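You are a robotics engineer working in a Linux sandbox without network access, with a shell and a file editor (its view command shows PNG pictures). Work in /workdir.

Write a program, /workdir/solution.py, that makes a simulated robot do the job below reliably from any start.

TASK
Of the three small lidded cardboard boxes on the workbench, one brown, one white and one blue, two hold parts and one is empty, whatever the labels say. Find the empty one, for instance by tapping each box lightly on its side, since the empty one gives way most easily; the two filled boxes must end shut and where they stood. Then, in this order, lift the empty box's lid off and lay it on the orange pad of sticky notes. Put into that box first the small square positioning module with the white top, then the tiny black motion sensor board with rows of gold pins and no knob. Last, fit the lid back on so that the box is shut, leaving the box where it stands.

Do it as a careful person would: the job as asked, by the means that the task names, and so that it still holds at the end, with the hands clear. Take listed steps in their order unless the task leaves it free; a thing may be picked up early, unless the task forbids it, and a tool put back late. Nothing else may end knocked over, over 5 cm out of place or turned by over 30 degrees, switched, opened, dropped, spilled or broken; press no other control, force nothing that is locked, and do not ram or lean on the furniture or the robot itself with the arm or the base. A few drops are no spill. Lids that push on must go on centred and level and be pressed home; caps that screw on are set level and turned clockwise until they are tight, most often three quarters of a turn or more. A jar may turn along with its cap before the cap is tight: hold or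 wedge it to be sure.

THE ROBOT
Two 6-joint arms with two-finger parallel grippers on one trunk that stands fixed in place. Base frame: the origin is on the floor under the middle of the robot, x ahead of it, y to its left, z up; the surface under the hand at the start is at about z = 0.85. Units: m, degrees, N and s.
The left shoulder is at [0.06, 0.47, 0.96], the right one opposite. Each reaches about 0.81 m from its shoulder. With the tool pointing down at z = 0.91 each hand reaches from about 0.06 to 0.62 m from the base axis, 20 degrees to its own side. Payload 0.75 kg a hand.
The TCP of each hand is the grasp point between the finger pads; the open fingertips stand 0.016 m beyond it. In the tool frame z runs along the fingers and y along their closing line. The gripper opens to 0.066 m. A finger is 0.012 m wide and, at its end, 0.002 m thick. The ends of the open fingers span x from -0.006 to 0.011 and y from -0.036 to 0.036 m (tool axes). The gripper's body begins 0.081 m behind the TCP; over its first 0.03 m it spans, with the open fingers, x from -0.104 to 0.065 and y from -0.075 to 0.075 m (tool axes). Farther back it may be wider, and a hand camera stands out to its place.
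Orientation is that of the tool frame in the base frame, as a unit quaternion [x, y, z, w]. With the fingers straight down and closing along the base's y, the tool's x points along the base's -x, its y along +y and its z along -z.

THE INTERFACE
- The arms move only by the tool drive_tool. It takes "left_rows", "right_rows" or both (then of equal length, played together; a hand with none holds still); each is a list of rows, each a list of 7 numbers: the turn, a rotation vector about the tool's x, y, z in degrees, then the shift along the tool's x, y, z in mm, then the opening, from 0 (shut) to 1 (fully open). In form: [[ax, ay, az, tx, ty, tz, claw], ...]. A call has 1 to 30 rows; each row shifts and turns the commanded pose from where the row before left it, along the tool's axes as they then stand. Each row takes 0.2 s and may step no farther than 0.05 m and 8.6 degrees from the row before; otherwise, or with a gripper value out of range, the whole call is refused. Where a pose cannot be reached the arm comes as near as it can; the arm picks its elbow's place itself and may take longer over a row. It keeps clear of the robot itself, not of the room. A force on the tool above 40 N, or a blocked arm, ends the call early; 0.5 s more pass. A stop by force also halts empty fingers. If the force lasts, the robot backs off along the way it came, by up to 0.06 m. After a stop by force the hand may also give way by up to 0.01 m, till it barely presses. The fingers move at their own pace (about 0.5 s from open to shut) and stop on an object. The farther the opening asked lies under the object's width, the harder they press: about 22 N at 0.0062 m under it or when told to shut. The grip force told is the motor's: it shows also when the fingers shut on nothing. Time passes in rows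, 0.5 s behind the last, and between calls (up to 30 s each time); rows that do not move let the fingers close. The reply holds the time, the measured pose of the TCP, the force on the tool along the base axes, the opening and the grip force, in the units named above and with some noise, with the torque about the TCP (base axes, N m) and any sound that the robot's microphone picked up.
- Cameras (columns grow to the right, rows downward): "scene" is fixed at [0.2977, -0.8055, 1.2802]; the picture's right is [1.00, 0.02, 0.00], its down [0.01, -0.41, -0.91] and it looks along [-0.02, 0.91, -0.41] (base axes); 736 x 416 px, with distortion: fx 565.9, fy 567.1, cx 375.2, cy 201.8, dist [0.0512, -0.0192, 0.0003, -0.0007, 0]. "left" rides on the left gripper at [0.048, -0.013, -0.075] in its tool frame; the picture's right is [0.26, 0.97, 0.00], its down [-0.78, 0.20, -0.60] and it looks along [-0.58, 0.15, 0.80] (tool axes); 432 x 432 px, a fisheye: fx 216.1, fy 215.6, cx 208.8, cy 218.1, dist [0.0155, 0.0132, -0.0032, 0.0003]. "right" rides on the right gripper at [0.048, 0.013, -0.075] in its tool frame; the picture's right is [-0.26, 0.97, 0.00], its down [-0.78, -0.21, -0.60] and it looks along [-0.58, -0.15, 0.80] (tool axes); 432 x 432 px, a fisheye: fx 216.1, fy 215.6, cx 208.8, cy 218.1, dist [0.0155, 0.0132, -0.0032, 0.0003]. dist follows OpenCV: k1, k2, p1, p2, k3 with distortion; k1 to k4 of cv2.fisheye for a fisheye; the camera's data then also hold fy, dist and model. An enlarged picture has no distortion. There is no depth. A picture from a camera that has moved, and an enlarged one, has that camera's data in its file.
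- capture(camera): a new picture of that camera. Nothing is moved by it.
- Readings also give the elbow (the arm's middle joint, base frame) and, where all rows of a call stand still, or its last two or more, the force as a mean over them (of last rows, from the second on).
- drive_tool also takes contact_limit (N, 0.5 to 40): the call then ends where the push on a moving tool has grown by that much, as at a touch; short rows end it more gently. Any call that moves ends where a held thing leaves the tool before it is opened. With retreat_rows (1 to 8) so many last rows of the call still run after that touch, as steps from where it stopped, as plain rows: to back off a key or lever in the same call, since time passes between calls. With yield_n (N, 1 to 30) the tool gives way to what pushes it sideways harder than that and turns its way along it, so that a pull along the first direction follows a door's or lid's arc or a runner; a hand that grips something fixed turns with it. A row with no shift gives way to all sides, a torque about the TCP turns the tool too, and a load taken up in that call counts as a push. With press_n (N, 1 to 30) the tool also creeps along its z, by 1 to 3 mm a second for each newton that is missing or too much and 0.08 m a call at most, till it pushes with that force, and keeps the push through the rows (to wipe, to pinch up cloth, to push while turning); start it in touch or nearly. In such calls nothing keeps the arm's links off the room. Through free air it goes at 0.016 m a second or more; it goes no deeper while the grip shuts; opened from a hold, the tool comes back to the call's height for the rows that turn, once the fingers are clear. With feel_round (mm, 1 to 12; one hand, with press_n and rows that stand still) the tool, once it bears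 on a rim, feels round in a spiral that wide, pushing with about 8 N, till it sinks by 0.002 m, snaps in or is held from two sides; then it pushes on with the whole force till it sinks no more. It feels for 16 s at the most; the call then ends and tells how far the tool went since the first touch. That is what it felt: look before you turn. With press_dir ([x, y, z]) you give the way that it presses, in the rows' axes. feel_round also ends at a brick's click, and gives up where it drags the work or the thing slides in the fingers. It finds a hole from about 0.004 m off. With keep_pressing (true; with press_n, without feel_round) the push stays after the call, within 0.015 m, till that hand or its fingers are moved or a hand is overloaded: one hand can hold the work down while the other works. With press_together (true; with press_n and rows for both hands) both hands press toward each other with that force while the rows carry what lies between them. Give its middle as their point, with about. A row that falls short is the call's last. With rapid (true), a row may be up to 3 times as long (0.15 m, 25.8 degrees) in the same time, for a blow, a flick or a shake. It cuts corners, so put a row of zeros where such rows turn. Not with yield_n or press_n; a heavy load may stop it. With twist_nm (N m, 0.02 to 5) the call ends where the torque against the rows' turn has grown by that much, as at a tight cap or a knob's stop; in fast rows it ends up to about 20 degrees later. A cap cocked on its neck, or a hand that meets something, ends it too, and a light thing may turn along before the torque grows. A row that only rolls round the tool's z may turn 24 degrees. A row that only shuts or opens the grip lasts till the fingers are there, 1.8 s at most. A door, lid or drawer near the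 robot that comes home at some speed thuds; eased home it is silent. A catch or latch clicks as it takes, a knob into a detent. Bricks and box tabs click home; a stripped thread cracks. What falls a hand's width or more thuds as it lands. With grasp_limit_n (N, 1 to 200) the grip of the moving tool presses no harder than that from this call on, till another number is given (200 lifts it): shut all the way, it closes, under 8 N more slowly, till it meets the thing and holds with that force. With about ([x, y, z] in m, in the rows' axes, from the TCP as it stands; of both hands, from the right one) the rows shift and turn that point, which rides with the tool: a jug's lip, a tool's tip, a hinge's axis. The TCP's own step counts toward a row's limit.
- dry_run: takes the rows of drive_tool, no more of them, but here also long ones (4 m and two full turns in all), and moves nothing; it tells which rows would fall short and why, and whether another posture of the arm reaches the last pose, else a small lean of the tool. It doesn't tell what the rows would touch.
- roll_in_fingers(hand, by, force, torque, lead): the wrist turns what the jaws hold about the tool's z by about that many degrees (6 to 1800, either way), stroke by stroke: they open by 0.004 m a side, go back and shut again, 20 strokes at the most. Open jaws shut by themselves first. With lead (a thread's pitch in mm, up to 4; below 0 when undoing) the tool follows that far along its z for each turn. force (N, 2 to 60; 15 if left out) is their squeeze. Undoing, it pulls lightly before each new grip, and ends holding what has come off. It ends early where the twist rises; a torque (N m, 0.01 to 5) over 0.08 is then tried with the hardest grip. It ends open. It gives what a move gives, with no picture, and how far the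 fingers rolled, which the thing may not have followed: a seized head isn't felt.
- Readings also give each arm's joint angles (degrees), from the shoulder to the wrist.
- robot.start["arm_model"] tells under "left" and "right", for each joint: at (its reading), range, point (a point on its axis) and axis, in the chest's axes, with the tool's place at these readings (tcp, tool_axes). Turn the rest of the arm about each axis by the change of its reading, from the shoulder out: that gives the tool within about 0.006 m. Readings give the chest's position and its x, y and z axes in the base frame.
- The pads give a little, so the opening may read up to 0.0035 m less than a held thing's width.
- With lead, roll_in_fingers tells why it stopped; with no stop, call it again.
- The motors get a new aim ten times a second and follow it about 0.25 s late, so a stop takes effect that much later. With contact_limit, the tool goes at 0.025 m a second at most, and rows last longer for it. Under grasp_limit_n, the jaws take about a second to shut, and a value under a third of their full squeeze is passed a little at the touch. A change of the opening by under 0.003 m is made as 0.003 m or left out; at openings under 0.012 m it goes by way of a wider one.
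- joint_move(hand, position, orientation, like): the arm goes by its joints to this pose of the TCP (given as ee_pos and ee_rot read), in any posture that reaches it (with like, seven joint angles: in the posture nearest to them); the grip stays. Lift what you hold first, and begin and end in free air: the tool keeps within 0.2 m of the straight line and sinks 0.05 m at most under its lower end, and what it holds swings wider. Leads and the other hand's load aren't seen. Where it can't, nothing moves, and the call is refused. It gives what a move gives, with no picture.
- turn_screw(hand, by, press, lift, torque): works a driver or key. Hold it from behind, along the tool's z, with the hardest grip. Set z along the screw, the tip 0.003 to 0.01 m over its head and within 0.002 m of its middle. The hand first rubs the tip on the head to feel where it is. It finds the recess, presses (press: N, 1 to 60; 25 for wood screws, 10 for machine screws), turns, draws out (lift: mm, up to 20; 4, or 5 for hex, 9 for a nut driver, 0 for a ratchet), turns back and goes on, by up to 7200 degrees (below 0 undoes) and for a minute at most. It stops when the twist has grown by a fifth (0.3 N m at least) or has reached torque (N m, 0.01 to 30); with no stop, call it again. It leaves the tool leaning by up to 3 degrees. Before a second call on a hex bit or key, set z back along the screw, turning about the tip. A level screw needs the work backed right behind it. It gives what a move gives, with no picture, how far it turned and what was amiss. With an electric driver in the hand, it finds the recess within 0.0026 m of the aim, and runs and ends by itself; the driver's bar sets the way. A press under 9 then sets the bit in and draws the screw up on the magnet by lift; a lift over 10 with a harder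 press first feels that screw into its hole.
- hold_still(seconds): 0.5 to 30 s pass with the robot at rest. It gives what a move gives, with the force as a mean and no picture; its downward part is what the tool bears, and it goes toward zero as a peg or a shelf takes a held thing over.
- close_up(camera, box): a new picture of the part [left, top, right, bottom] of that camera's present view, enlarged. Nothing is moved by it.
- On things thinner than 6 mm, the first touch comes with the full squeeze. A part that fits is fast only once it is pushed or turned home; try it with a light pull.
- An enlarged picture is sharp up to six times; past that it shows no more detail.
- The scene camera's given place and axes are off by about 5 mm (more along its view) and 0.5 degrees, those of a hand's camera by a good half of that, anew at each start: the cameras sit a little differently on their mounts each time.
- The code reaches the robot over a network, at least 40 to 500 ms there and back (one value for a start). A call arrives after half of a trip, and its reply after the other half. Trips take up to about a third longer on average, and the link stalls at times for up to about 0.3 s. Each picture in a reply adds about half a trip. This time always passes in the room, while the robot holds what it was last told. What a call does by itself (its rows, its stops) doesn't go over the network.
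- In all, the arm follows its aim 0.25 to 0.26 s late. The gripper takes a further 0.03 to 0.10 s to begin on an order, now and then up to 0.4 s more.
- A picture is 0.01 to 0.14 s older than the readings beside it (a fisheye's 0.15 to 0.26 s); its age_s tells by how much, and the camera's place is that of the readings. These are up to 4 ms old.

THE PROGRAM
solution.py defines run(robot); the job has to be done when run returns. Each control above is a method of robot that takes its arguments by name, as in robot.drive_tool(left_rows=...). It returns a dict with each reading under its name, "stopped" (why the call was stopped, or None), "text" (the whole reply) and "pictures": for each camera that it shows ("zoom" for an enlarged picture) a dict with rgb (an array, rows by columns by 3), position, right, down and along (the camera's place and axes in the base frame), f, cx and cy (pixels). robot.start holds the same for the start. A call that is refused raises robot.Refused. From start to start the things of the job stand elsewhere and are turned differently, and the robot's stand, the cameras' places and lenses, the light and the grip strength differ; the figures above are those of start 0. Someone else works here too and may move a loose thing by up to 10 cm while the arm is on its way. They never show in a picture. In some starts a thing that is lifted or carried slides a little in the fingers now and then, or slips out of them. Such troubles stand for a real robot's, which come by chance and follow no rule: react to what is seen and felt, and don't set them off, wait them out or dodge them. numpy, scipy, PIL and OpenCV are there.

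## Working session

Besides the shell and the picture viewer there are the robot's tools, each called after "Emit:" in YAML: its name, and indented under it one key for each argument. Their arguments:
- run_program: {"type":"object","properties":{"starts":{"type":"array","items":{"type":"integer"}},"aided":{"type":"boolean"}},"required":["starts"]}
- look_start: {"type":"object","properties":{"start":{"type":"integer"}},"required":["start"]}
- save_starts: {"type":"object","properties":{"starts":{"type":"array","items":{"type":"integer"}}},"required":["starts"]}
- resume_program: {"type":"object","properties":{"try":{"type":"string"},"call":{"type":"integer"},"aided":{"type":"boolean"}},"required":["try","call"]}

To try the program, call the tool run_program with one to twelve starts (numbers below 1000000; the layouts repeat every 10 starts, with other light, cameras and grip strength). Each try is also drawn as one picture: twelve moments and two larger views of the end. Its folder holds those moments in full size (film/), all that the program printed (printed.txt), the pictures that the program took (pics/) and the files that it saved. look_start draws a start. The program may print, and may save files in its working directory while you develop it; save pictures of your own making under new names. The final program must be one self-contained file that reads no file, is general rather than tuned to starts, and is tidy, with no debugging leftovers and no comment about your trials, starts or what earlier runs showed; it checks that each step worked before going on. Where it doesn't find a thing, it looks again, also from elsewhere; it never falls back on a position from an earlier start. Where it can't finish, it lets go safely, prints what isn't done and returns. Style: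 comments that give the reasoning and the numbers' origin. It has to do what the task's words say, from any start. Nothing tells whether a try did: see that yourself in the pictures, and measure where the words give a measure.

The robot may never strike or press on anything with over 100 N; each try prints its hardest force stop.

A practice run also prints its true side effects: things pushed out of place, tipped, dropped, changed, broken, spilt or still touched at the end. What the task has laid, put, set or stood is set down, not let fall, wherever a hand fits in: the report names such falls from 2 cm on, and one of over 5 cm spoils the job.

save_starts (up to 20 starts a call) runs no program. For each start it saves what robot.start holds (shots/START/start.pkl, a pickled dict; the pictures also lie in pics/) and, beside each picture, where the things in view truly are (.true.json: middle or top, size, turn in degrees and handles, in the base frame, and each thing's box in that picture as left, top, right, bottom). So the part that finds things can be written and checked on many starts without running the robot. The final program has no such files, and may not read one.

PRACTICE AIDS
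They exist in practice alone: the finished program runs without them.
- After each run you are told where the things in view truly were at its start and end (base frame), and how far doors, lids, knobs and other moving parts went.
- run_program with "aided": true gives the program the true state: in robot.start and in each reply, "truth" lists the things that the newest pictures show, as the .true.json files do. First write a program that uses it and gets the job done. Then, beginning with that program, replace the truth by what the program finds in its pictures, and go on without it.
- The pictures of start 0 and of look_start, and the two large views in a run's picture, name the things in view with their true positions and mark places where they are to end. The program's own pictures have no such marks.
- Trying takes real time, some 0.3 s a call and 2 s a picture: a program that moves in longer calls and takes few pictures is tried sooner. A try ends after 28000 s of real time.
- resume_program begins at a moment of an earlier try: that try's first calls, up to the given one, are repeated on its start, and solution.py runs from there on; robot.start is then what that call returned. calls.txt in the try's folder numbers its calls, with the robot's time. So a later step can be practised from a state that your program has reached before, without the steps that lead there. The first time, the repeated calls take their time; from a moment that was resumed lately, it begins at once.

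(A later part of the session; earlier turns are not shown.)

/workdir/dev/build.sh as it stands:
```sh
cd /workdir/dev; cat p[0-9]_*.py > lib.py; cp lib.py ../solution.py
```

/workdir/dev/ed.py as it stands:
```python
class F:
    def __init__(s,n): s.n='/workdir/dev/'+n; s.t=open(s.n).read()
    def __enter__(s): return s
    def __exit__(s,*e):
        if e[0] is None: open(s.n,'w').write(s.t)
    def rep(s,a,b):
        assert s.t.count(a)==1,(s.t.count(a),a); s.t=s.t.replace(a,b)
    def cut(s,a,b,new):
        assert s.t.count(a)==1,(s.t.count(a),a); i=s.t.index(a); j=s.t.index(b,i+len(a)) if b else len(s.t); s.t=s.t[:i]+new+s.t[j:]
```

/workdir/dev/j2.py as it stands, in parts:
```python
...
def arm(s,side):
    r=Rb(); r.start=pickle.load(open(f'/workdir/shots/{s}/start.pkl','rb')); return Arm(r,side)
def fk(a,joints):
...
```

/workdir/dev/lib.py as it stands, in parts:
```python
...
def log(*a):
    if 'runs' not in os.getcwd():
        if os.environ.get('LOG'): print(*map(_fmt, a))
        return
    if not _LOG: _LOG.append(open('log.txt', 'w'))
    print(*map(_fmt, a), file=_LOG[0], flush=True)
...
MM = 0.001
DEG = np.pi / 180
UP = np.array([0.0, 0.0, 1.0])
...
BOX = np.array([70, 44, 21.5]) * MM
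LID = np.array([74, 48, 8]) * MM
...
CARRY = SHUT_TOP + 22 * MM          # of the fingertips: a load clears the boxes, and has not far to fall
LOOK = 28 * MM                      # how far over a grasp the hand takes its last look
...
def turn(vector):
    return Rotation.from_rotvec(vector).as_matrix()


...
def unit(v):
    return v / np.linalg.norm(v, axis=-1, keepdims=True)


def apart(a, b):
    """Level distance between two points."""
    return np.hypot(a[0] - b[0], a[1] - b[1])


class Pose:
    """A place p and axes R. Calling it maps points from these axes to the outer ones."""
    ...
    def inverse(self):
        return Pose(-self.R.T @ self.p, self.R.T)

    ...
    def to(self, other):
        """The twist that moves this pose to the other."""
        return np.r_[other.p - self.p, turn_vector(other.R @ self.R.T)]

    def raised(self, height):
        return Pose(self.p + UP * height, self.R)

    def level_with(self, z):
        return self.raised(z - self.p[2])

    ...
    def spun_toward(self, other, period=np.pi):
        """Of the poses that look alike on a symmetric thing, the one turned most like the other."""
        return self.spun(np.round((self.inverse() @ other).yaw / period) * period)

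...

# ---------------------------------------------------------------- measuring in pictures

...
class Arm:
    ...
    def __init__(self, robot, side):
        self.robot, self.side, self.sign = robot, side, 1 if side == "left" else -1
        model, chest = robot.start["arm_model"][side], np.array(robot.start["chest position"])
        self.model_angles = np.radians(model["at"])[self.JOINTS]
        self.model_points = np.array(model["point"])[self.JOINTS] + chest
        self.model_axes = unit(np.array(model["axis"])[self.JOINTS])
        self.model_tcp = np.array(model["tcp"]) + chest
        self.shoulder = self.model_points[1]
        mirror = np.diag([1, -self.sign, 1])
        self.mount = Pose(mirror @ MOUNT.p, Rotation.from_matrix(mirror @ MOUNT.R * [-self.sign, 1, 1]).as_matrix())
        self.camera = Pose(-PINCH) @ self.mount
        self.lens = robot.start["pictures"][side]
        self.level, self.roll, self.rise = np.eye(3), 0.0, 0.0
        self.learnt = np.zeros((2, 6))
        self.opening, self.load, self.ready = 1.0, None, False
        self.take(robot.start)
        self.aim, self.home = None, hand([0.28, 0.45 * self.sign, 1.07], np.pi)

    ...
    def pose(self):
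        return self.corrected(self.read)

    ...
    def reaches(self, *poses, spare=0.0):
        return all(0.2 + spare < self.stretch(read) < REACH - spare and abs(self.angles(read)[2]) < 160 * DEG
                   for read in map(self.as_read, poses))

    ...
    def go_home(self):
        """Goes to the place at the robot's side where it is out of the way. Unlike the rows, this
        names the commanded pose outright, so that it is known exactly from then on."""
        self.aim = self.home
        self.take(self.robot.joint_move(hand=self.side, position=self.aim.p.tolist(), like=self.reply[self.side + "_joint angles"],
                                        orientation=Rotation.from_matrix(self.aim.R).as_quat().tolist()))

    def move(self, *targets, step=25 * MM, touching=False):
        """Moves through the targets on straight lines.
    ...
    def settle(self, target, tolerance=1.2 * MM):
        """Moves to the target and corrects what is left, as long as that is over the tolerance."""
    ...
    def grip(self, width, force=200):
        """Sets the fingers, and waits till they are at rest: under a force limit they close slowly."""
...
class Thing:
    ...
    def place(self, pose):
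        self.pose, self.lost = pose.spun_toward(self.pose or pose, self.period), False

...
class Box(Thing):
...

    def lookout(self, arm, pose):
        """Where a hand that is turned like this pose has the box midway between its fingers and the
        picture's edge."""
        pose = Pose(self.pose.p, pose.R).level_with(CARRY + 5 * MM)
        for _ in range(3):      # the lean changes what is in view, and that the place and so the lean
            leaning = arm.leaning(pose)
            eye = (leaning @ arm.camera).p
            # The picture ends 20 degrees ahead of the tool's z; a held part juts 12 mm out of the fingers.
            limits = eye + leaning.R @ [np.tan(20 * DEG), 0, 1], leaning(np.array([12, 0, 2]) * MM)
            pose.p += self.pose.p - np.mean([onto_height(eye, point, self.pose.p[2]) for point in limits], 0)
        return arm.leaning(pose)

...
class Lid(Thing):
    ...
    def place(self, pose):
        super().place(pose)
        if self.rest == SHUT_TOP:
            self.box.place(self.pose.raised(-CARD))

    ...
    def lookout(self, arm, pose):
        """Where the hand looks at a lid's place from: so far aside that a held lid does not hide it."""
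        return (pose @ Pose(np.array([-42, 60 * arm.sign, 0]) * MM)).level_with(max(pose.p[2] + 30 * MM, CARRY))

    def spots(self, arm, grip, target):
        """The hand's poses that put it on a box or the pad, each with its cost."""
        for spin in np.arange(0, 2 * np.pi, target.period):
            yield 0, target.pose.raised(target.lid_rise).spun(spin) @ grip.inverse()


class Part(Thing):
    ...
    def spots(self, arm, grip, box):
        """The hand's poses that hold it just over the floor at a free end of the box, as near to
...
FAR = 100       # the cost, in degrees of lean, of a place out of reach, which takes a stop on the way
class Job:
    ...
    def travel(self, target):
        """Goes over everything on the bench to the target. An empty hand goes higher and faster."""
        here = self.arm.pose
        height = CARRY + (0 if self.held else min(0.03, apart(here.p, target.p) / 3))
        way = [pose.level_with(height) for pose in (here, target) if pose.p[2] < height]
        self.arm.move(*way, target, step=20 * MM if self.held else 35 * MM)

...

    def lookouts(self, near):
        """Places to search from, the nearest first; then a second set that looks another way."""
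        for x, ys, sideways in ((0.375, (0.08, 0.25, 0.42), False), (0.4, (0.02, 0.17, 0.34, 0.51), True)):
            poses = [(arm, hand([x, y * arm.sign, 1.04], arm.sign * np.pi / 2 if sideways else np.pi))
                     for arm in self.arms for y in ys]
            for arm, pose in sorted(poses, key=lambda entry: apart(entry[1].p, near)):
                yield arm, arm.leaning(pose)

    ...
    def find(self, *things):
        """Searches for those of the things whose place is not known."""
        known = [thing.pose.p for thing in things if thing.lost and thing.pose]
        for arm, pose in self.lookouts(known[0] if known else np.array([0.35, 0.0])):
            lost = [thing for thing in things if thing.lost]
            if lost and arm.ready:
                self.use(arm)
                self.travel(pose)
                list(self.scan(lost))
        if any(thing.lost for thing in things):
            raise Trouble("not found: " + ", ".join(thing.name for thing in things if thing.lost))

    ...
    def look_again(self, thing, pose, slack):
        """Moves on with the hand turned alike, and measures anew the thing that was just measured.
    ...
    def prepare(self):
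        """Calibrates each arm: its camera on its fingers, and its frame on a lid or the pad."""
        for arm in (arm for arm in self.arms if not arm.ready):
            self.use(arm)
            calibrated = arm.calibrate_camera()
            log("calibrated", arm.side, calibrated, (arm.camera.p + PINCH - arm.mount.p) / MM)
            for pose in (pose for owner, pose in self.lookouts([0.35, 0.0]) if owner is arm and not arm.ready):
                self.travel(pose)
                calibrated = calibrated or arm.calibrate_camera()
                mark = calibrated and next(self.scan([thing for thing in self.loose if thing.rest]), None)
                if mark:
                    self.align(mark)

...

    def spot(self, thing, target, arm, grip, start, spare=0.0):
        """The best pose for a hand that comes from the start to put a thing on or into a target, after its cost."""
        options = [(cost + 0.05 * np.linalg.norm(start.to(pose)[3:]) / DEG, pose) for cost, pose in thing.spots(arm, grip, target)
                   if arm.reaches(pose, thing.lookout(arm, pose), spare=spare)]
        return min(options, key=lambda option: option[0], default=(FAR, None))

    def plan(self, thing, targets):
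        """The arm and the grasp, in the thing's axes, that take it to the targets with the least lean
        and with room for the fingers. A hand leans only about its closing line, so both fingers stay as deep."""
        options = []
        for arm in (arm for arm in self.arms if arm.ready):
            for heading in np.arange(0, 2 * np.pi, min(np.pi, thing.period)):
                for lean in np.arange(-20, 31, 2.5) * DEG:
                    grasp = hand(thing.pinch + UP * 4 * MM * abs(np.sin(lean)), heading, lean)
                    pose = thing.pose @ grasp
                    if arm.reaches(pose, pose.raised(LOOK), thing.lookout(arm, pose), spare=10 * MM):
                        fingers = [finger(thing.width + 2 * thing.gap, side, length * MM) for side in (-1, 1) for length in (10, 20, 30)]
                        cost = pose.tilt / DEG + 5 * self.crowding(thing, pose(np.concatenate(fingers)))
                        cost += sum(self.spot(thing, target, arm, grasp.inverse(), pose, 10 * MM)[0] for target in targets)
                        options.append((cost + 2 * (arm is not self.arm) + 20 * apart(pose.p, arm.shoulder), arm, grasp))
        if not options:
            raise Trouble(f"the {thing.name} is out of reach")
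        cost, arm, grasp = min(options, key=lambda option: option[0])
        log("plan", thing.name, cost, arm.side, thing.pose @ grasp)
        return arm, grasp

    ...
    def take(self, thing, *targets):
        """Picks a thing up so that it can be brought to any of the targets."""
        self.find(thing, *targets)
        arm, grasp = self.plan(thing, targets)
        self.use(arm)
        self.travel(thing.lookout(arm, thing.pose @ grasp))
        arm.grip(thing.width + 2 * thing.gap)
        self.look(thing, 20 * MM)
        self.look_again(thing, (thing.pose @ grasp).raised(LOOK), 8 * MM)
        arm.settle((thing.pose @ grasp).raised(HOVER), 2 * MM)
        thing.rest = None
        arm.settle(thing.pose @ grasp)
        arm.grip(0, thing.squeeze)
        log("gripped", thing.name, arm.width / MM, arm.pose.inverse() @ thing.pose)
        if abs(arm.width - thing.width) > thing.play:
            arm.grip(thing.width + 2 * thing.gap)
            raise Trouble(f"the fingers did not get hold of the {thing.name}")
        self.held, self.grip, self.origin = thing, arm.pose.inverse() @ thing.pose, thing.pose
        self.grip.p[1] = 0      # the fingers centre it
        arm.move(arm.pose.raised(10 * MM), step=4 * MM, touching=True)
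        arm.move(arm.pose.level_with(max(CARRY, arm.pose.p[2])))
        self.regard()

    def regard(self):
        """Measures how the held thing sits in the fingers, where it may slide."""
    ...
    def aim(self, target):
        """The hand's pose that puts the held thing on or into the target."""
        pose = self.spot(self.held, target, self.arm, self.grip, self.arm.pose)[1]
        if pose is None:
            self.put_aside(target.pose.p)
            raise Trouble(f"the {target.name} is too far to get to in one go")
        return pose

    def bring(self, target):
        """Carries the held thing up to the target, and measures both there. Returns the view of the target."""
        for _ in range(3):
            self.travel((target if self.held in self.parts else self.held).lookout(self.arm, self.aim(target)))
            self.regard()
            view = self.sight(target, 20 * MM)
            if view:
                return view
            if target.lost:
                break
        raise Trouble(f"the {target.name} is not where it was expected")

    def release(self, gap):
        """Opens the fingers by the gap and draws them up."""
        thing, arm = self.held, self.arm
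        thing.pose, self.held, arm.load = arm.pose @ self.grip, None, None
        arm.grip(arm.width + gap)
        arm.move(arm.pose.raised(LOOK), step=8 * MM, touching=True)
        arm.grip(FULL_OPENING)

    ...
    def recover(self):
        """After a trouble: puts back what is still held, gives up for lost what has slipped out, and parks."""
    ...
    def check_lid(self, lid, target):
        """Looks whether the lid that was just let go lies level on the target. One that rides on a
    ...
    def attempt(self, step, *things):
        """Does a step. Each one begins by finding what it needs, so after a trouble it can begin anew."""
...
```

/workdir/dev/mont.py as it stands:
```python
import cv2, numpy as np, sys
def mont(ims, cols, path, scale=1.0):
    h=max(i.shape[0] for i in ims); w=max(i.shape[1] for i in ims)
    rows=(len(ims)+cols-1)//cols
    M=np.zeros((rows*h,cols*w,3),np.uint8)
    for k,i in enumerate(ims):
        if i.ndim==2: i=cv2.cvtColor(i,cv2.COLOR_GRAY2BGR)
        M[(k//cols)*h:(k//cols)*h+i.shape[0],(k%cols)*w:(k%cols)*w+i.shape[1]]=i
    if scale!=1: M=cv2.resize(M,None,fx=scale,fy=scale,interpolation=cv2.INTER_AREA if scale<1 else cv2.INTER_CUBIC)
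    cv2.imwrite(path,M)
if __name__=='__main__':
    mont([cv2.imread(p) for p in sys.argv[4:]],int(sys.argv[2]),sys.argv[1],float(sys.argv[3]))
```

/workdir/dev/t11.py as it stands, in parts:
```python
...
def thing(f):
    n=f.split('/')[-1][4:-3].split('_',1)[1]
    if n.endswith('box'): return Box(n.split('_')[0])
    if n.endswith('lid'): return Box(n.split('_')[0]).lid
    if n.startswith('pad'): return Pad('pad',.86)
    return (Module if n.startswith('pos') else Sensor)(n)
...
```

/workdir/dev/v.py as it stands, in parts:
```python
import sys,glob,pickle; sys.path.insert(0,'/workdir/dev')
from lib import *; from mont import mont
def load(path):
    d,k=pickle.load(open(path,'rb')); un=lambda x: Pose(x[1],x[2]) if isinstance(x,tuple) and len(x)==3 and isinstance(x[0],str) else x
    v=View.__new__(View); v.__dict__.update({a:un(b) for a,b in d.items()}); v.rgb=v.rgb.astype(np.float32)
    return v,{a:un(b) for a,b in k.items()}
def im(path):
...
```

```bash
cd /workdir; grep -v -e '^    ' -e guesses runs/026_start9*/log.txt | grep -B16 -A8 'stopped in row 9' | cut -c1-150
```

```text
plan blue lid 6.70 right <[ 244.9 -190.9  866.5] yaw 91.1 tilt [0. 0.]>
  miss [ 1.  -1.5 -1.5] 0
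  view 56 look blue lid
  note blue lid <[ 244.3 -190.6  874.4] yaw 90.1 tilt [-1.5  0.1]> right level [-3.4  0.4] rise -2.03
  miss [-0.3 -1.6 -1.5] 0
  view 57 look blue lid
  note blue lid <[ 244.6 -190.8  873.6] yaw 90.2 tilt [ 0.6 -0.4]> right level [-4.1  0.4] rise -2.60
  again blue lid <[-0.5 -1.8  0. ] yaw 0.0 tilt [0. 0.]>
roll right 2.61
  miss [-0.9 -1.  -0. ] 0
  miss [-0.2  0.1 -0.3] 0
gripped blue lid 48.10 <[-0.3  0.  -6. ] yaw -0.0 tilt [ 0.1 -0.1]>
  miss [-0.3  0.6  0.9] 1
  miss [-0.1  0.8  1.3] 0
  view 58 held blue lid
regard blue lid <[ 0.1  0.1 -2.8] yaw 0.0 tilt [-0.9  2.5]>
TROUBLE the right arm was stopped: stopped in row 9 (right hand): the held thing left the tool; the commanded pose is now the measured one
STEP shut blue box 351.90
  miss [ 1.4 -0.4 -1. ] 0
  miss [1.4 0.3 1.8] 0
  view 59 wide
  view 60 scan blue lid
  note blue lid None right level [-4.1  0.4] rise -2.60
  view 61 scan blue lid
  note blue lid None right level [-4.1  0.4] rise -2.60
```

```bash
cd /workdir/dev; python3 - <<'EOF'
import pickle,cv2,numpy as np
from mont import mont
ims=[]
for s in (9,0,7,5):
    d=pickle.load(open(f'/workdir/shots/{s}/start.pkl','rb')); p=d['pictures']['scene']
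    R=np.array([p['right'],p['down'],p['along']]); K=np.array([[p['f'],0,p['cx']],[0,p['fy'],p['cy']],[0,0,1]])
    xs=np.arange(0.1,0.6,0.0015); ys=np.arange(0.6,-0.6,-0.0015)
    X,Y=np.meshgrid(xs[::-1],ys,indexing='ij'); P=np.stack([X,Y,0*X+.85],-1).reshape(-1,3)
    q=(P-p['position'])@R.T
    uv=cv2.projectPoints(q,np.zeros(3),np.zeros(3),K,np.array(p['dist']))[0].reshape(X.shape+(2,)).astype(np.float32)
    i=cv2.remap(p['rgb'][...,::-1].copy(),uv,None,1)
    for x in (.15,.2,.25):
        r=int((xs[-1]-x)/.0015); cv2.line(i,(0,r),(30,r),(0,0,255),1); cv2.line(i,(770,r),(800,r),(0,0,255),1); cv2.putText(i,str(x),(32,r+4),0,.4,(0,0,255),1)
    ims.append(i)
cv2.imwrite('m1.png',cv2.resize(np.vstack([np.hstack(ims[:2]),np.hstack(ims[2:])]),None,fx=.8,fy=.8))
EOF
```

```text
(no output)
```

View /workdir/dev/m1.png

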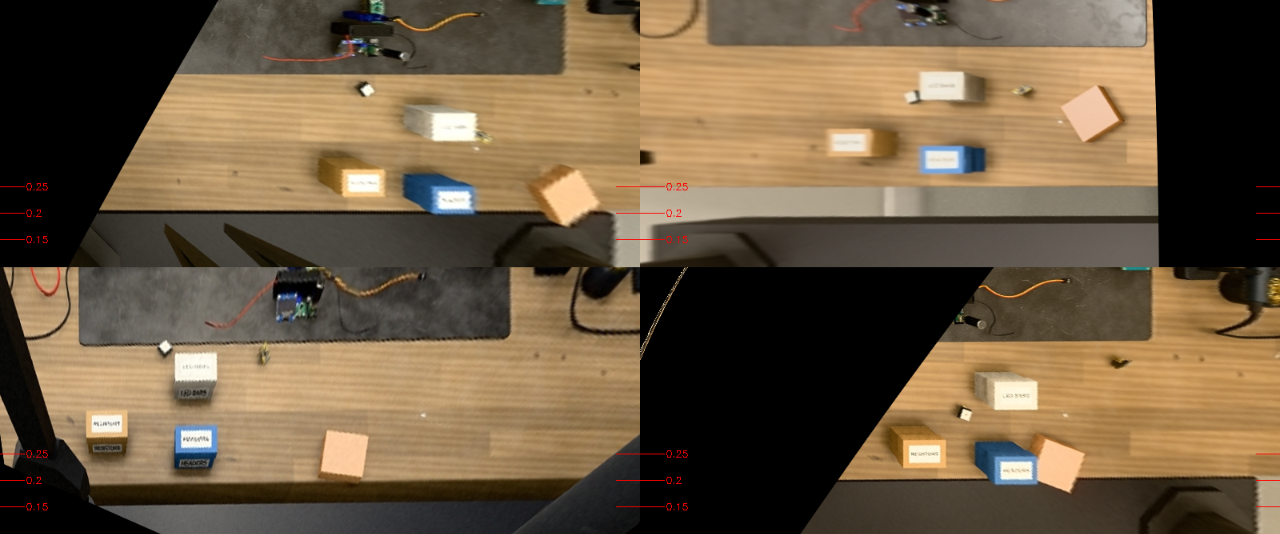

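```bash
cd /workdir; cat > dev/t15.py <<'EOF'
import sys,glob,re
for r in sys.argv[1:]:
  for d in sorted(glob.glob(f'/workdir/runs/{r}*')):
    L=[l.rstrip() for l in open(d+'/log.txt') if not l.startswith('    ')]
    for i,l in enumerate(L):
        if l.startswith('check') :
            j=max(k for k in range(i) if L[k].startswith('regard'))
            ms=[re.search(r'\[(.*)\]',x).group(1).split() for x in L[j:i] if 'miss' in x]
            if len(ms)<8: continue
            pl=[x for x in L[:i] if x.startswith('plan')][-1].split()
            bad='BAD' if i+1<len(L) and 'TROUBLE' in L[i+1] else '   '
            f=lambda m:'('+','.join(f'{float(x):.0f}' for x in m)+')'
            print(d[-1],l.split()[1][:2],pl[4][0],bad,' '.join(f(m) for m in ms[-7:-1]).replace('-0','0'), 'z',L[j].split('<[')[1].split(']')[0].split()[-1])
EOF
python3 dev/t15.py 026
```

```text
2 wh r     (0,1,0) (-1,1,0) (1,0,-1) (0,0,-2) (-1,-1,0) (-1,0,-3) z -0.1
2 bl r     (1,0,2) (1,0,1) (0,0,0) (0,0,0) (-1,0,0) (-1,-1,-3) z -0.1
2 br l     (0,-2,2) (0,0,0) (0,0,0) (0,0,-1) (0,0,0) (0,1,-2) z 0.1
2 wh r     (-1,-1,2) (0,0,1) (0,0,-3) (-1,1,-3) (-1,1,0) (-1,0,-2) z -0.1
2 bl r     (0,-2,-3) (-1,0,0) (-1,-1,-1) (-1,-1,-2) (-1,0,0) (-1,0,-3) z -0.1
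2 br l     (0,0,1) (0,0,0) (0,0,-1) (0,0,-1) (-1,0,0) (0,0,-3) z 0.1
2 wh r     (0,0,0) (0,1,0) (0,1,1) (0,0,1) (-2,0,-1) (-1,0,-2) z -0.1
2 bl r BAD (0,1,2) (0,1,1) (1,1,2) (0,-1,-6) (-2,-1,-7) (-2,-2,-8) z -0.1
2 bl r     (0,0,0) (0,1,1) (0,0,0) (0,1,0) (-2,0,0) (-1,0,-2) z -0.1
2 br l     (2,0,1) (0,0,1) (1,-2,0) (1,-1,-2) (-1,1,-2) (0,1,-5) z 0.
4 wh l     (-1,-2,0) (0,0,0) (1,0,0) (0,0,0) (0,1,0) (0,1,-2) z -0.
4 bl l BAD (0,-2,1) (0,1,1) (-1,1,-1) (1,0,-3) (-1,0,-2) (-1,0,-5) z -0.
4 bl l     (1,0,1) (0,0,1) (1,0,1) (1,0,-2) (-2,0,-1) (-1,0,-2) z -0.1
4 br l     (0,0,-1) (0,0,0) (0,-1,1) (0,-1,0) (-1,0,0) (-1,1,-2) z -0.
4 wh l     (1,0,0) (0,1,-1) (1,0,0) (0,0,1) (-2,1,1) (-1,1,-2) z -0.2
4 bl l     (1,0,0) (0,0,1) (0,1,-1) (0,1,-1) (0,0,0) (0,0,-2) z -0.
4 br l     (2,-1,2) (0,0,0) (1,0,0) (1,-1,0) (0,0,-1) (-1,0,-2) z -0.
4 wh l     (1,0,1) (1,0,1) (1,0,0) (0,1,0) (0,0,0) (-1,1,-3) z -0.
4 bl l     (0,-2,0) (0,1,0) (1,-2,0) (0,-1,0) (-1,1,1) (-1,2,-2) z -0.
4 br l     (0,0,-1) (0,0,1) (-1,1,-1) (-1,0,0) (0,1,0) (-1,1,-2) z -0.
7 wh l     (2,-2,0) (0,1,-1) (1,0,1) (0,0,0) (-2,1,-2) (-1,2,-3) z -0.1
7 bl l     (0,1,-2) (0,1,0) (0,-1,1) (0,0,-1) (0,0,1) (-1,1,-2) z -0.5
7 br l     (1,0,0) (0,0,-1) (0,0,1) (0,1,0) (1,0,0) (0,1,-2) z 0.1
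7 wh l     (2,-1,0) (0,0,1) (1,-1,2) (1,0,0) (0,1,0) (-1,1,-2) z -0.1
7 bl l     (1,-1,-1) (0,0,0) (0,2,0) (0,0,0) (-1,1,0) (-1,2,-2) z -4.9
7 br l     (0,0,-1) (-1,-1,-1) (0,-1,1) (1,0,1) (1,0,0) (0,1,-1) z 0.1
7 wh l     (2,-1,0) (0,0,1) (0,0,1) (0,0,1) (-2,0,0) (-2,0,-2) z 0.1
7 bl l BAD (0,0,-2) (-1,0,0) (1,0,2) (0,0,0) (-2,3,-1) (-1,2,0) z -0.4
7 bl l     (-1,0,-1) (0,1,0) (1,0,1) (2,0,0) (1,2,1) (0,2,-2) z -0.1
7 br l     (0,-1,-1) (-1,0,0) (2,0,0) (2,-1,1) (1,0,0) (0,0,-2) z 0.
9 wh r     (0,0,-1) (0,-1,0) (0,0,-1) (-1,0,-1) (0,0,1) (0,0,-1) z -0.1
9 bl r     (0,-1,1) (0,-1,0) (1,0,-1) (0,-2,-4) (0,0,-1) (0,0,-3) z 0.2
9 br r     (1,0,1) (1,1,0) (0,1,0) (0,0,-1) (-1,-2,-1) (-1,-2,-2) z -0.1
9 wh r     (1,1,0) (0,0,0) (0,0,-1) (0,-1,-1) (-1,0,-1) (-1,-1,-2) z -0.1
9 br r     (1,1,0) (1,0,0) (0,1,1) (1,-1,-1) (0,-2,-2) (-1,-2,-4) z -0.1
9 wh r     (0,0,2) (0,0,0) (1,-1,-1) (1,-1,0) (0,-1,0) (0,-1,-2) z -0.1
9 br r     (0,-1,-1) (0,0,0) (1,0,-1) (0,-1,-1) (-1,-1,0) (-1,0,-2) z -0.1
```

```bash
cd /workdir/dev
cat > x.py <<'EOF'
from ed import F
with F('p4_find.py') as f:
    f.cut('''    def lookout(self, arm, pose):
        """Where the hand looks at a lid's place''','    def spots','''    def lookouts(self, arm, pose, target):
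        """Where the hand can look at a lid's place from: so far to one side that a held lid does not
        hide it. The camera is off centre, so that is farther on the one side."""
        return [(pose @ Pose(np.array([-42, side * arm.sign, 0]) * MM)).level_with(max(pose.p[2] + 30 * MM, CARRY))
                for side in (60, -68)]

''')
    f.rep('''    def lookout(self, arm, pose):
        return pose.level_with(CARRY + 5 * MM)
''','''    def lookouts(self, arm, pose, target):
        return [pose.level_with(CARRY + 5 * MM) if target is self else target.lookout(arm, pose)]
''')
with F('p5_job.py') as f:
    f.cut('    def spot(self','    def plan(','''    def vantage(self, thing, target, arm, pose, spare=0.0):
        """Where the hand looks at a target from before it takes a pose there, or None if that or the pose
        is out of reach. What it holds may slip out, so it keeps behind the foremost thing on the bench."""
        front = min(other.pose.p[0] for other in self.loose + self.boxes if other.pose) - 10 * MM
        return next((place for place in thing.lookouts(arm, pose, target)
                     if place.p[0] > front and arm.reaches(pose, spare=spare) and arm.reaches(place, spare=spare - 10 * MM)), None)

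    def spot(self, thing, target, arm, grip, start, spare=0.0):
        """The best pose for a hand that comes from the start to put a thing on or into a target, after its cost."""
        options = [(cost + 0.05 * np.linalg.norm(start.to(pose)[3:]) / DEG, pose) for cost, pose in thing.spots(arm, grip, target)
                   if self.vantage(thing, target, arm, pose, spare)]
        return min(options, key=lambda option: option[0], default=(FAR, None))

''')
    f.rep("if arm.reaches(pose, pose.raised(LOOK), thing.lookout(arm, pose), spare=10 * MM):","if arm.reaches(pose.raised(LOOK), spare=10 * MM) and self.vantage(thing, thing, arm, pose, 10 * MM):")
    f.rep("self.travel(thing.lookout(arm, thing.pose @ grasp))","self.travel(self.vantage(thing, thing, arm, thing.pose @ grasp))")
    f.rep("self.travel((target if self.held in self.parts else self.held).lookout(self.arm, self.aim(target)))","self.travel(self.vantage(self.held, target, self.arm, self.aim(target)))")
    f.rep('''    def lookouts(self, near):
        """Places''','''    def stations(self, near):
        """Places''')
    f.rep("in self.lookouts(known","in self.stations(known")
    f.rep("in self.lookouts([0.35","in self.stations([0.35")
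EOF
python3 x.py; sh build.sh; cat > e_fit.py <<'EOF'

RNG = np.random.default_rng(int(os.getcwd().split('start')[-1]))
STATE = {}
def fit_lid(self, box):
    arm = self.arm
    self.look_again(box, (self.aim(box) @ Pose([-0.04, 0, 0])).level_with(arm.pose.p[2]), 10 * MM)
    self.regard()
    rim = box.pose.spun_toward(self.aim(box) @ self.grip)
    corner = np.r_[np.sign(rim.inverse()(arm.shoulder)[:2]), 0]
    axis = unit(np.cross(UP, corner * BOX[[1, 0, 2]]))
    e = STATE['e']
    def at(x, y, depth, tilt, err=1):
        pivot = Pose(corner * (BOX / 2 + (np.array([x, y, 0]) + err * e) * MM) - UP * (depth + err * e[2]) * MM, turn(axis * tilt * DEG))
        return rim @ pivot @ Pose(UP * LID[2] - corner * BOX / 2) @ self.grip.inverse()
    arm.move(at(7, 7, -15, 11), step=15 * MM)
    arm.settle(at(7, 7, -5, 11), 2 * MM)
    arm.settle(at(7, 7, 3.5, 11), 1.5 * MM)
    ks = np.arange(1, 7) / 6
    if STATE['v'] == 'A':
        arm.move(at(-2.5, -2.5, 3.5, 11), step=3 * MM, touching=True)
        arm.move(*[at(-2.5 - 3.5 * k, -2.5 - 3.5 * k, 3.5 + 1.5 * k, 11 * (1 - k)) for k in ks], touching=True)
    else:
        arm.move(at(4, -3, 3.5, 11), step=3 * MM, touching=True)
        arm.move(at(-4, -3, 3.5, 11), step=3 * MM, touching=True)
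        arm.move(*[at(-4 - 3 * k, -3 - 4 * k, 3.5 + 1.5 * k ** 3, 11 * (1 - k)) for k in ks], touching=True)
    arm.move(at(0, 0, 5.5, 0, 0), step=4 * MM, touching=True)
    arm.move(at(0, 0, 9, 0, 0), step=4 * MM, touching=True)
    self.release(14 * MM)
    try:
        self.check_lid(box.lid, box)
        log("RESULT", STATE['v'], e, box.name, arm.side, "ok")
    except Trouble:
        log("RESULT", STATE['v'], e, box.name, arm.side, "BAD", (rim.inverse() @ box.lid.pose).R[:2, 2] * corner[:2] / DEG)
Job.fit_lid = fit_lid

def run(robot):
    job = Job(robot)
    for arm in job.arms: arm.go_home()
    job.attempt(job.prepare)
    job.attempt(job.find, *[b.lid for b in job.boxes])
    for k in range(4):
        for box in job.boxes:
            STATE['e'] = RNG.uniform(-1, 1, 3) * [2.5, 2.5, 1.5]
            for STATE['v'] in RNG.permutation(['A', 'B']):
                try:
                    job.attempt(job.shut, box)
                except Trouble as t:
                    print("gave up", t); return
    job.recover()
EOF
cat lib.py e_fit.py > ../solution.py
```

```text
(no output)
```

Emit:
run_program:
  starts: [7,2,4]

```text
start 7: the program ran to its end; ended at 1137 s after 577 calls; force stops 0; side effects: parts box was pushed out of place; parts box is still touched; parts box lid is still touched; picture: runs/027_start7/film.png
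truly, at the start (base frame, m): box lid middle [0.38, 0.237, 0.869], turned -90.0 degrees; sticky notes middle [0.238, -0.037, 0.855], turned -9.0 degrees; positioning module middle [0.447, 0.289, 0.853], turned 129.0 degrees; parts box middle [0.38, 0.237, 0.861], turned -90.0 degrees; motion sensor board middle [0.431, 0.107, 0.856], turned -39.0 degrees; brass tip cleaner middle [0.56, -0.51, 0.863], turned -90.0 degrees; solder wire middle [0.538, -0.602, 0.876]; iron cord middle [0.552, -0.582, 0.857]; solder spool middle [0.57, -0.605, 0.888], turned to -0.0 degrees (shut 0.0, open 360.0); soldering iron middle [0.629, -0.425, 0.891], turned 0.0 degrees; box lid middle [0.28, 0.397, 0.869], turned -90.0 degrees; solder reel stand middle [0.57, -0.605, 0.874], turned -90.0 degrees; parts box middle [0.28, 0.397, 0.861], turned -90.0 degrees; box lid middle [0.25, 0.237, 0.869], turned -90.0 degrees; iron rest middle [0.657, -0.425, 0.876], turned -90.0 degrees; parts box middle [0.25, 0.237, 0.861], turned -90.0 degrees
truly, at the end (base frame, m): 
truly, parts that move: solder spool turns from 0 (shut) to 360 (open) degrees: -0 at the start, -0 to -0 on the way, -0 at the end; servo tester switch turns from -12 (shut) to 12 (open) degrees: -12 at the start, -12 to -12 on the way, -12 at the end; servo tester dial turns from -90 (shut) to 90 (open) degrees: 0 at the start, 0 to 0 on the way, 0 at the end; encoder knob turns from 0 (shut) to 360 (open) degrees: 0 at the start, 0 to 0 on the way, 0 at the end; minus contact spring slides from 0 (shut) to 2 (open) mm: -0 at the start, -0 to -0 on the way, -0 at the end
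Trouble: the left arm was stopped: stopped in row 7 (left hand): the held thing left the tool; the commanded pose is now the measured one.
Trouble: the left arm was stopped: stopped in row 8 (left hand): the held thing left the tool; the commanded pose is now the measured one.
Trouble: the white box is not where it was expected.
Trouble: the white box is not where it was expected.
Trouble: the white box is not where it was expected.
gave up no success in 4 tries

start 2: the program ran to its end; ended at 1659 s after 843 calls; force stops 0; side effects: none; picture: runs/027_start2/film.png
truly, at the start (base frame, m): box lid middle [0.38, -0.039, 0.869], turned -90.0 degrees; sticky notes middle [0.312, -0.309, 0.855], turned 141.0 degrees; positioning module middle [0.434, -0.06, 0.853], turned 85.0 degrees; parts box middle [0.38, -0.039, 0.861], turned -90.0 degrees; motion sensor board middle [0.426, -0.271, 0.856], turned 142.0 degrees; box lid middle [0.28, 0.121, 0.869], turned -90.0 degrees; box lid middle [0.25, -0.039, 0.869], turned -90.0 degrees; parts box middle [0.28, 0.121, 0.861], turned -90.0 degrees; parts box middle [0.25, -0.039, 0.861], turned -90.0 degrees; soldering iron middle [0.629, -0.425, 0.891], turned 0.0 degrees; header board middle [0.63, -0.295, 0.858], turned -90.0 degrees; encoder knob middle [0.509, 0.019, 0.875], turned to 0.0 degrees (shut 0.0, open 360.0); black lead middle [0.499, -0.033, 0.864]; rotary encoder middle [0.513, 0.019, 0.859], turned -87.0 degrees; display module middle [0.513, 0.066, 0.854], turned -88.0 degrees; servo plug middle [0.573, -0.186, 0.853], turned 0.0 degrees
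truly, at the end (base frame, m): box lid middle [0.388, -0.034, 0.869], turned -90.0 degrees; sticky notes middle [0.312, -0.309, 0.855], turned 141.0 degrees; positioning module middle [0.434, -0.06, 0.853], turned 85.0 degrees; parts box middle [0.389, -0.034, 0.861], turned -90.0 degrees; motion sensor board middle [0.426, -0.271, 0.856], turned 142.0 degrees; probe lead middle [0.542, 0.524, 0.857]; brass tip cleaner middle [0.56, -0.51, 0.863], turned -90.0 degrees; solder wire middle [0.538, -0.602, 0.876]; iron cord middle [0.551, -0.582, 0.857]; solder spool middle [0.57, -0.605, 0.888], turned to -0.0 degrees (shut 0.0, open 360.0); soldering iron middle [0.629, -0.425, 0.891], turned 0.0 degrees; solder reel stand middle [0.57, -0.605, 0.874], turned -90.0 degrees; probe lead middle [0.61, 0.495, 0.86]; box lid middle [0.285, 0.096, 0.873], turned -84.0 degrees; test probe middle [0.615, 0.365, 0.857], turned -90.0 degrees; parts box middle [0.286, 0.094, 0.861], turned -83.0 degrees
truly, parts that move: encoder knob turns from 0 (shut) to 360 (open) degrees: 0 at the start, 0 to 0 on the way, 0 at the end; servo tester switch turns from -12 (shut) to 12 (open) degrees: -12 at the start, -12 to -12 on the way, -12 at the end; servo tester dial turns from -90 (shut) to 90 (open) degrees: 0 at the start, 0 to 0 on the way, 0 at the end; meter dial turns from -60 (shut) to 60 (open) degrees: -60 at the start, -60 to -60 on the way, -60 at the end; solder spool turns from 0 (shut) to 360 (open) degrees: -0 at the start, -0 to -0 on the way, -0 at the end

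start 4: the program ran to its end; ended at 1792 s after 841 calls; force stops 0; side effects: none; picture: runs/027_start4/film.png
truly, at the start (base frame, m): 
truly, at the end (base frame, m): box lid middle [0.382, 0.106, 0.869], turned -93.0 degrees; sticky notes middle [0.315, -0.007, 0.855], turned -66.0 degrees; positioning module middle [0.406, 0.225, 0.853], turned 170.0 degrees; parts box middle [0.382, 0.105, 0.861], turned -93.0 degrees; motion sensor board middle [0.399, -0.03, 0.856], turned -120.0 degrees; box lid middle [0.284, 0.266, 0.869], turned -92.0 degrees; parts box middle [0.284, 0.266, 0.861], turned -92.0 degrees; probe lead middle [0.542, 0.424, 0.857]; brass tip cleaner middle [0.56, -0.61, 0.863], turned -90.0 degrees; soldering iron middle [0.629, -0.525, 0.891], turned 0.0 degrees; probe lead middle [0.61, 0.395, 0.86]; box lid middle [0.259, 0.099, 0.869], turned -93.0 degrees; solder wire middle [0.538, -0.702, 0.876]; header board middle [0.63, -0.395, 0.858], turned -90.0 degrees; pin header middle [0.273, 0.103, 0.853], turned -93.0 degrees; parts box middle [0.26, 0.098, 0.861], turned -94.0 degrees
truly, parts that move: encoder knob turns from 0 (shut) to 360 (open) degrees: 0 at the start, 0 to 0 on the way, 0 at the end
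Trouble: the left arm was stopped: stopped in row 7 (left hand): the held thing left the tool; the commanded pose is now the measured one.
Trouble: the left arm was stopped: stopped in row 8 (left hand): the held thing left the tool; the commanded pose is now the measured one.
```

```bash
cd /workdir; for s in 7 2 4; do grep RESULT runs/027_start$s/log.txt | cut -c8- | grep BAD; grep RESULT runs/027_start$s/log.txt | awk '{print $2}' | sort | uniq -c | tr '\n' ' '; echo; done
```

```text
A [0.6 2.  0.8] white box left BAD [ 5.4 -0.2]
B [-1.1 -1.2 -0.2] white box left BAD [ 5.8 -0. ]
A [0.  0.3 1.5] blue box left BAD [ 5.1 -0.4]
B [0.  0.3 1.5] blue box left BAD [ 4.5 10.5]
B [ 0.6  2.4 -0.9] brown box left BAD [5.3 0.1]
      6 A       6 B 
A [ 0.5  1.1 -0.9] blue box right BAD [6.4 0.2]
A [-2.2 -1.1  0.5] brown box left BAD [4.4 5. ]
B [-2.2 -1.1  0.5] brown box left BAD [ 5.8 -0.2]
B [-0.4  0.7  1.4] blue box right BAD [6.4 9.7]
A [-0.4  0.7  1.4] blue box right BAD [5.2 0. ]
A [ 2.1 -0.1  0.6] blue box left BAD [6.9 0.3]
A [-0.3  2.   0.3] brown box left BAD [ 5.2 -0.3]
     12 A      12 B 
A [2.2 0.1 1.4] white box left BAD [4.9 0. ]
A [ 2.4 -0.7  1.4] blue box left BAD [ 5.  -0.4]
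A [-0.   0.   1.4] blue box left BAD [ 4.8 -0.5]
B [ 2.1 -0.   0.5] blue box left BAD [ 4.6 -0.4]
     12 A      12 B 
```

```bash
cd /workdir; grep -v -e '^    ' -e guesses -e miss runs/027_start7*/log.txt | tail -62 | grep -v 'None' | cut -c1-140
```

```text
  view 148 held white lid
regard white lid <[-0.   0.   0.1] yaw 0.1 tilt [ 0.  -0.3]>
  view 149 look white box
  view 150 wide
  view 151 scan white box
  view 152 scan white box
  view 153 scan white box
TROUBLE the white box is not where it was expected
STEP shut white box 985.70
  view 154 wide
  view 155 scan white box
  view 156 scan white box
  note white box <[392.4 210.7 871.1] yaw 93.0 tilt [0.2 0.3]> left level [-2.4  0.4] rise -0.34
plan white lid 121.15 left <[436.7 192.9 853. ] yaw 91.2 tilt [ 0.  -0.7]>
  view 157 look white lid
  note white lid <[437.4 191.3 859.3] yaw 92.7 tilt [-2.6  1.3]> left level [-2.4  0.4] rise -0.34
  view 158 look white lid
  note white lid <[437.8 191.4 858.9] yaw 92.0 tilt [-2.3  0.5]> left level [-2.4  0.4] rise -0.34
  again white lid <[ 0.1 -0.4 -0.3] yaw -0.8 tilt [-0.8 -0.3]>
gripped white lid 49.30 <[ 1.3 -0.1 -4.8] yaw -0.0 tilt [-0.3 -0.1]>
  view 159 held white lid
regard white lid <[-0.3 -1.   0.5] yaw -0.1 tilt [ 0.5 -0.1]>
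  view 160 held white lid
regard white lid <[-0.  0.  0.] yaw 0.0 tilt [0.  0.1]>
  view 161 look white box
  view 162 wide
  view 163 scan white box
  view 164 scan white box
TROUBLE the white box is not where it was expected
STEP shut white box 1062.00
  view 165 wide
  view 166 scan white box
  view 167 scan white box
  note white box <[392.6 210.5 871.5] yaw 93.1 tilt [ 0.  -0.1]> left level [-2.4  0.3] rise -0.37
plan white lid 115.54 left <[437.9 191.3 852.4] yaw 91.9 tilt [ 2.4 -0.3]>
  view 168 look white lid
  note white lid <[437.8 191.  859.2] yaw 92.7 tilt [-2.6  1.3]> left level [-2.4  0.3] rise -0.37
  view 169 look white lid
  note white lid <[437.8 191.3 858.6] yaw 92.1 tilt [-2.4  0.8]> left level [-2.4  0.3] rise -0.37
  again white lid <[ 0.3  0.  -0.6] yaw -0.6 tilt [-0.6 -0.2]>
gripped white lid 49.50 <[ 0.6 -0.2 -5.4] yaw 0.1 tilt [-0.4  0.1]>
  view 170 held white lid
regard white lid <[ 0.3 -1.   0.3] yaw 0.2 tilt [0.1 0. ]>
  view 171 held white lid
regard white lid <[0. 0. 0.] yaw -0.0 tilt [0. 0.]>
  view 172 look white box
  view 173 wide
  view 174 scan white box
  view 175 scan white box
TROUBLE the white box is not where it was expected
```

```bash
cd /workdir; grep -v -e '^    ' -e guesses  runs/027_start7*/log.txt | grep -A42 'stopped in row 8' | grep -v 'None' | cut -c1-140; grep -A6 'view 161 ' runs/027_start7*/log.txt | cut -c1-120; cd dev; python3 v.py 3 0.75 027_start7:146,147,149,157,161,162
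```

```text
TROUBLE the left arm was stopped: stopped in row 8 (left hand): the held thing left the tool; the commanded pose is now the measured one
STEP shut white box 933.60
  miss [ 2.8 -1.7 -3.9] 0
  miss [ 0.7 -0.1  0.4] 0
  view 143 wide
  view 144 scan white lid
  note white lid <[436.4 193.9 859.4] yaw 92.2 tilt [-0.3  0.1]> left level [-2.7  0.3] rise -0.88
plan white lid 93.25 left <[436.4 193.9 853.2] yaw -87.7 tilt [0.1 4.9]>
  miss [-0.7 -0.1  1.2] 0
  view 145 look white lid
  note white lid <[435.6 192.9 858.6] yaw 91.0 tilt [0.2 0.5]> left level [-2.7  0.3] rise -0.88
  miss [-0.1 -0.3 -1.2] 0
  view 146 look white lid
  note white lid <[435.7 192.6 858.7] yaw 91.3 tilt [0.  0.9]> left level [-2.7  0.3] rise -0.88
  again white lid <[-0.4 -0.1  0.1] yaw 0.3 tilt [0.4 0.1]>
  miss [-0.  -1.1  0.7] 0
  miss [0.8 0.4 0.5] 0
gripped white lid 49.50 <[-0.9  0.3 -5.7] yaw 179.9 tilt [-5.   0.1]>
  miss [-0.5  1.7  3.8] 1
  miss [-0.1 -0.1  0.8] 0
  view 147 held white lid
regard white lid <[ 1.  -0.8 -0.5] yaw -1.7 tilt [-6.4 -0.9]>
  miss [-0.6  1.9  3.8] 0
  view 148 held white lid
regard white lid <[-0.   0.   0.1] yaw 0.1 tilt [ 0.  -0.3]>
  view 149 look white box
  view 150 wide
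  view 151 scan white box
  view 152 scan white box
  view 153 scan white box
TROUBLE the white box is not where it was expected
STEP shut white box 985.70
  miss [-0.7 -0.8  1.8] 0
  miss [-0.6 -0.2  0.7] 0
  miss [-1.  -0.3 -1.8] 1
  miss [-2.4 -0.3 -1.4] 1
  miss [-2.4  0.5 -2.5] 1
  miss [ 0.2 -3.3  0.9] 0
  miss [ 0.8  0.6 -4.4] 0
  view 161 look white box
    fit white box <[391.9 210.3 874.2] yaw 91.8 tilt [-2.3 -2.8]> 0.26
    fit white box <[378.7 209.5 871.9] yaw 3.0 tilt [-3.2  1.9]> 0.36
    fit white box <[378.8 208.9 872.6] yaw 2.8 tilt [-3.9 -4.6]> 0.33
    fit white box <[378.7 209.5 871.9] yaw 3.0 tilt [-3.3  1.8]> 0.35
    fit white box <[379.2 206.9 872.9] yaw 2.8 tilt [-4.1  1.5]> 0.38
    fit white box <[378.3 209.2 869.8] yaw 2.0 tilt [-2.9 -2.7]> 0.26
```

View /workdir/dev/m1.png

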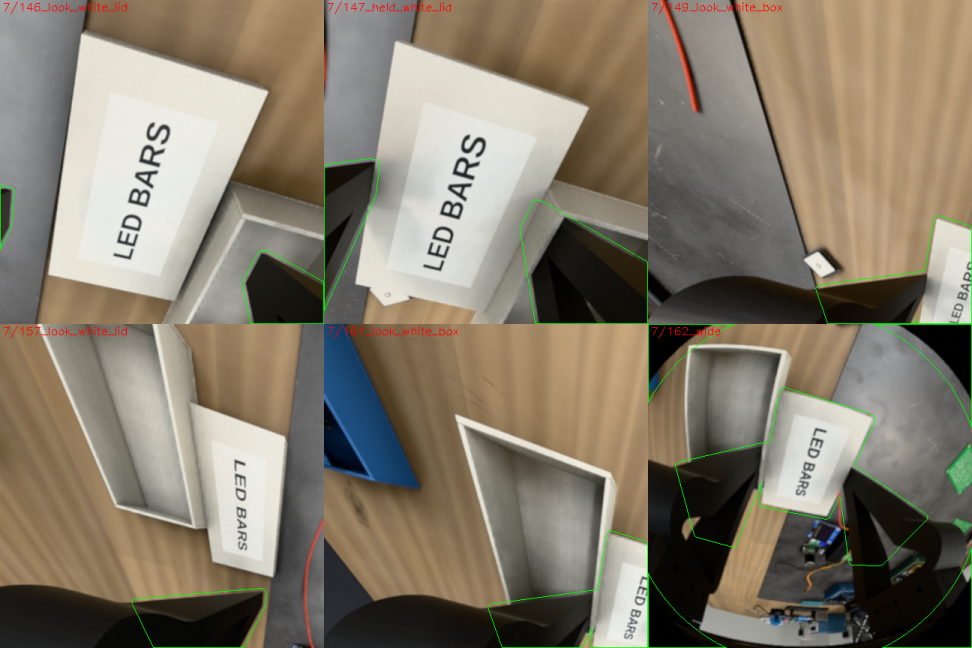

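```bash
cd /workdir/dev
cat > e_fit2.py <<'EOF'

def tr(self, box, name, corner):
    arm = self.arm
    r = arm.robot.capture(camera=arm.side)
    T = r["truth"]; T = T["things"] if isinstance(T, dict) else T
    near = lambda n: min((t for t in T if t["name"] == n), key=lambda t: apart(t["centre"], box.pose.p))
    l, b = near("box lid"), near("parts box")
    d = box.pose.R.T @ (np.array(l["centre"]) - b["centre"]) * 1000
    log("TR", name, "lid-box", (d * corner)[:2].round(), "low", round((0.8715 - l["foot_top_z"][0]) * 1000, 1), "top", l["foot_top_z"][1], "tilt", l["tilt"], "yaw", l["yaw"], b["yaw"], "box", b["centre"][:2], b["tilt"])
def fit_lid(self, box):
    arm = self.arm
    self.look_again(box, (self.aim(box) @ Pose([-0.04, 0, 0])).level_with(arm.pose.p[2]), 10 * MM)
    self.regard()
    rim = box.pose = box.pose.spun_toward(self.aim(box) @ self.grip)
    corner = np.r_[np.sign(rim.inverse()(arm.shoulder)[:2]), 0]
    axis = unit(np.cross(UP, corner * BOX[[1, 0, 2]]))
    e = np.array([0, 0, 1.4])
    def at(x, y, depth, tilt, err=1):
        pivot = Pose(corner * (BOX / 2 + (np.array([x, y, 0]) + err * e) * MM) - UP * (depth + err * e[2]) * MM, turn(axis * tilt * DEG))
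        return rim @ pivot @ Pose(UP * LID[2] - corner * BOX / 2) @ self.grip.inverse()
    arm.move(at(7, 7, -15, 11), step=15 * MM)
    arm.settle(at(7, 7, -5, 11), 2 * MM)
    arm.settle(at(7, 7, 3.5, 11), 1.5 * MM); tr(self, box, "down ", corner)
    arm.move(at(4, -3, 3.5, 11), step=3 * MM, touching=True); tr(self, box, "y    ", corner)
    arm.move(at(-4, -3, 3.5, 11), step=3 * MM, touching=True); tr(self, box, "x    ", corner)
    for ks in np.arange(1, 7).reshape(2, 3) / 6:
        arm.move(*[at(-4 - 3 * k, -3 - 4 * k, 3.5 + 1.5 * k ** 3, 11 * (1 - k)) for k in ks], touching=True); tr(self, box, "level", corner)
    arm.move(at(0, 0, 5.5, 0, 0), step=4 * MM, touching=True)
    arm.move(at(0, 0, 9, 0, 0), step=4 * MM, touching=True)
    self.release(14 * MM)
    try:
        self.check_lid(box.lid, box)
        log("RESULT ok", box.name)
    except Trouble:
        log("RESULT BAD", box.name, (rim.inverse() @ box.lid.pose).R[:2, 2] * corner[:2] / DEG)
Job.fit_lid = fit_lid

def run(robot):
    job = Job(robot)
    for arm in job.arms: arm.go_home()
    job.attempt(job.prepare)
    job.attempt(job.find, *[b.lid for b in job.boxes])
    for k in range(3):
        for box in job.boxes[:2]:
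            job.attempt(job.shut, box)
    job.recover()
EOF
cat lib.py e_fit2.py > ../solution.py
```

```text
(no output)
```

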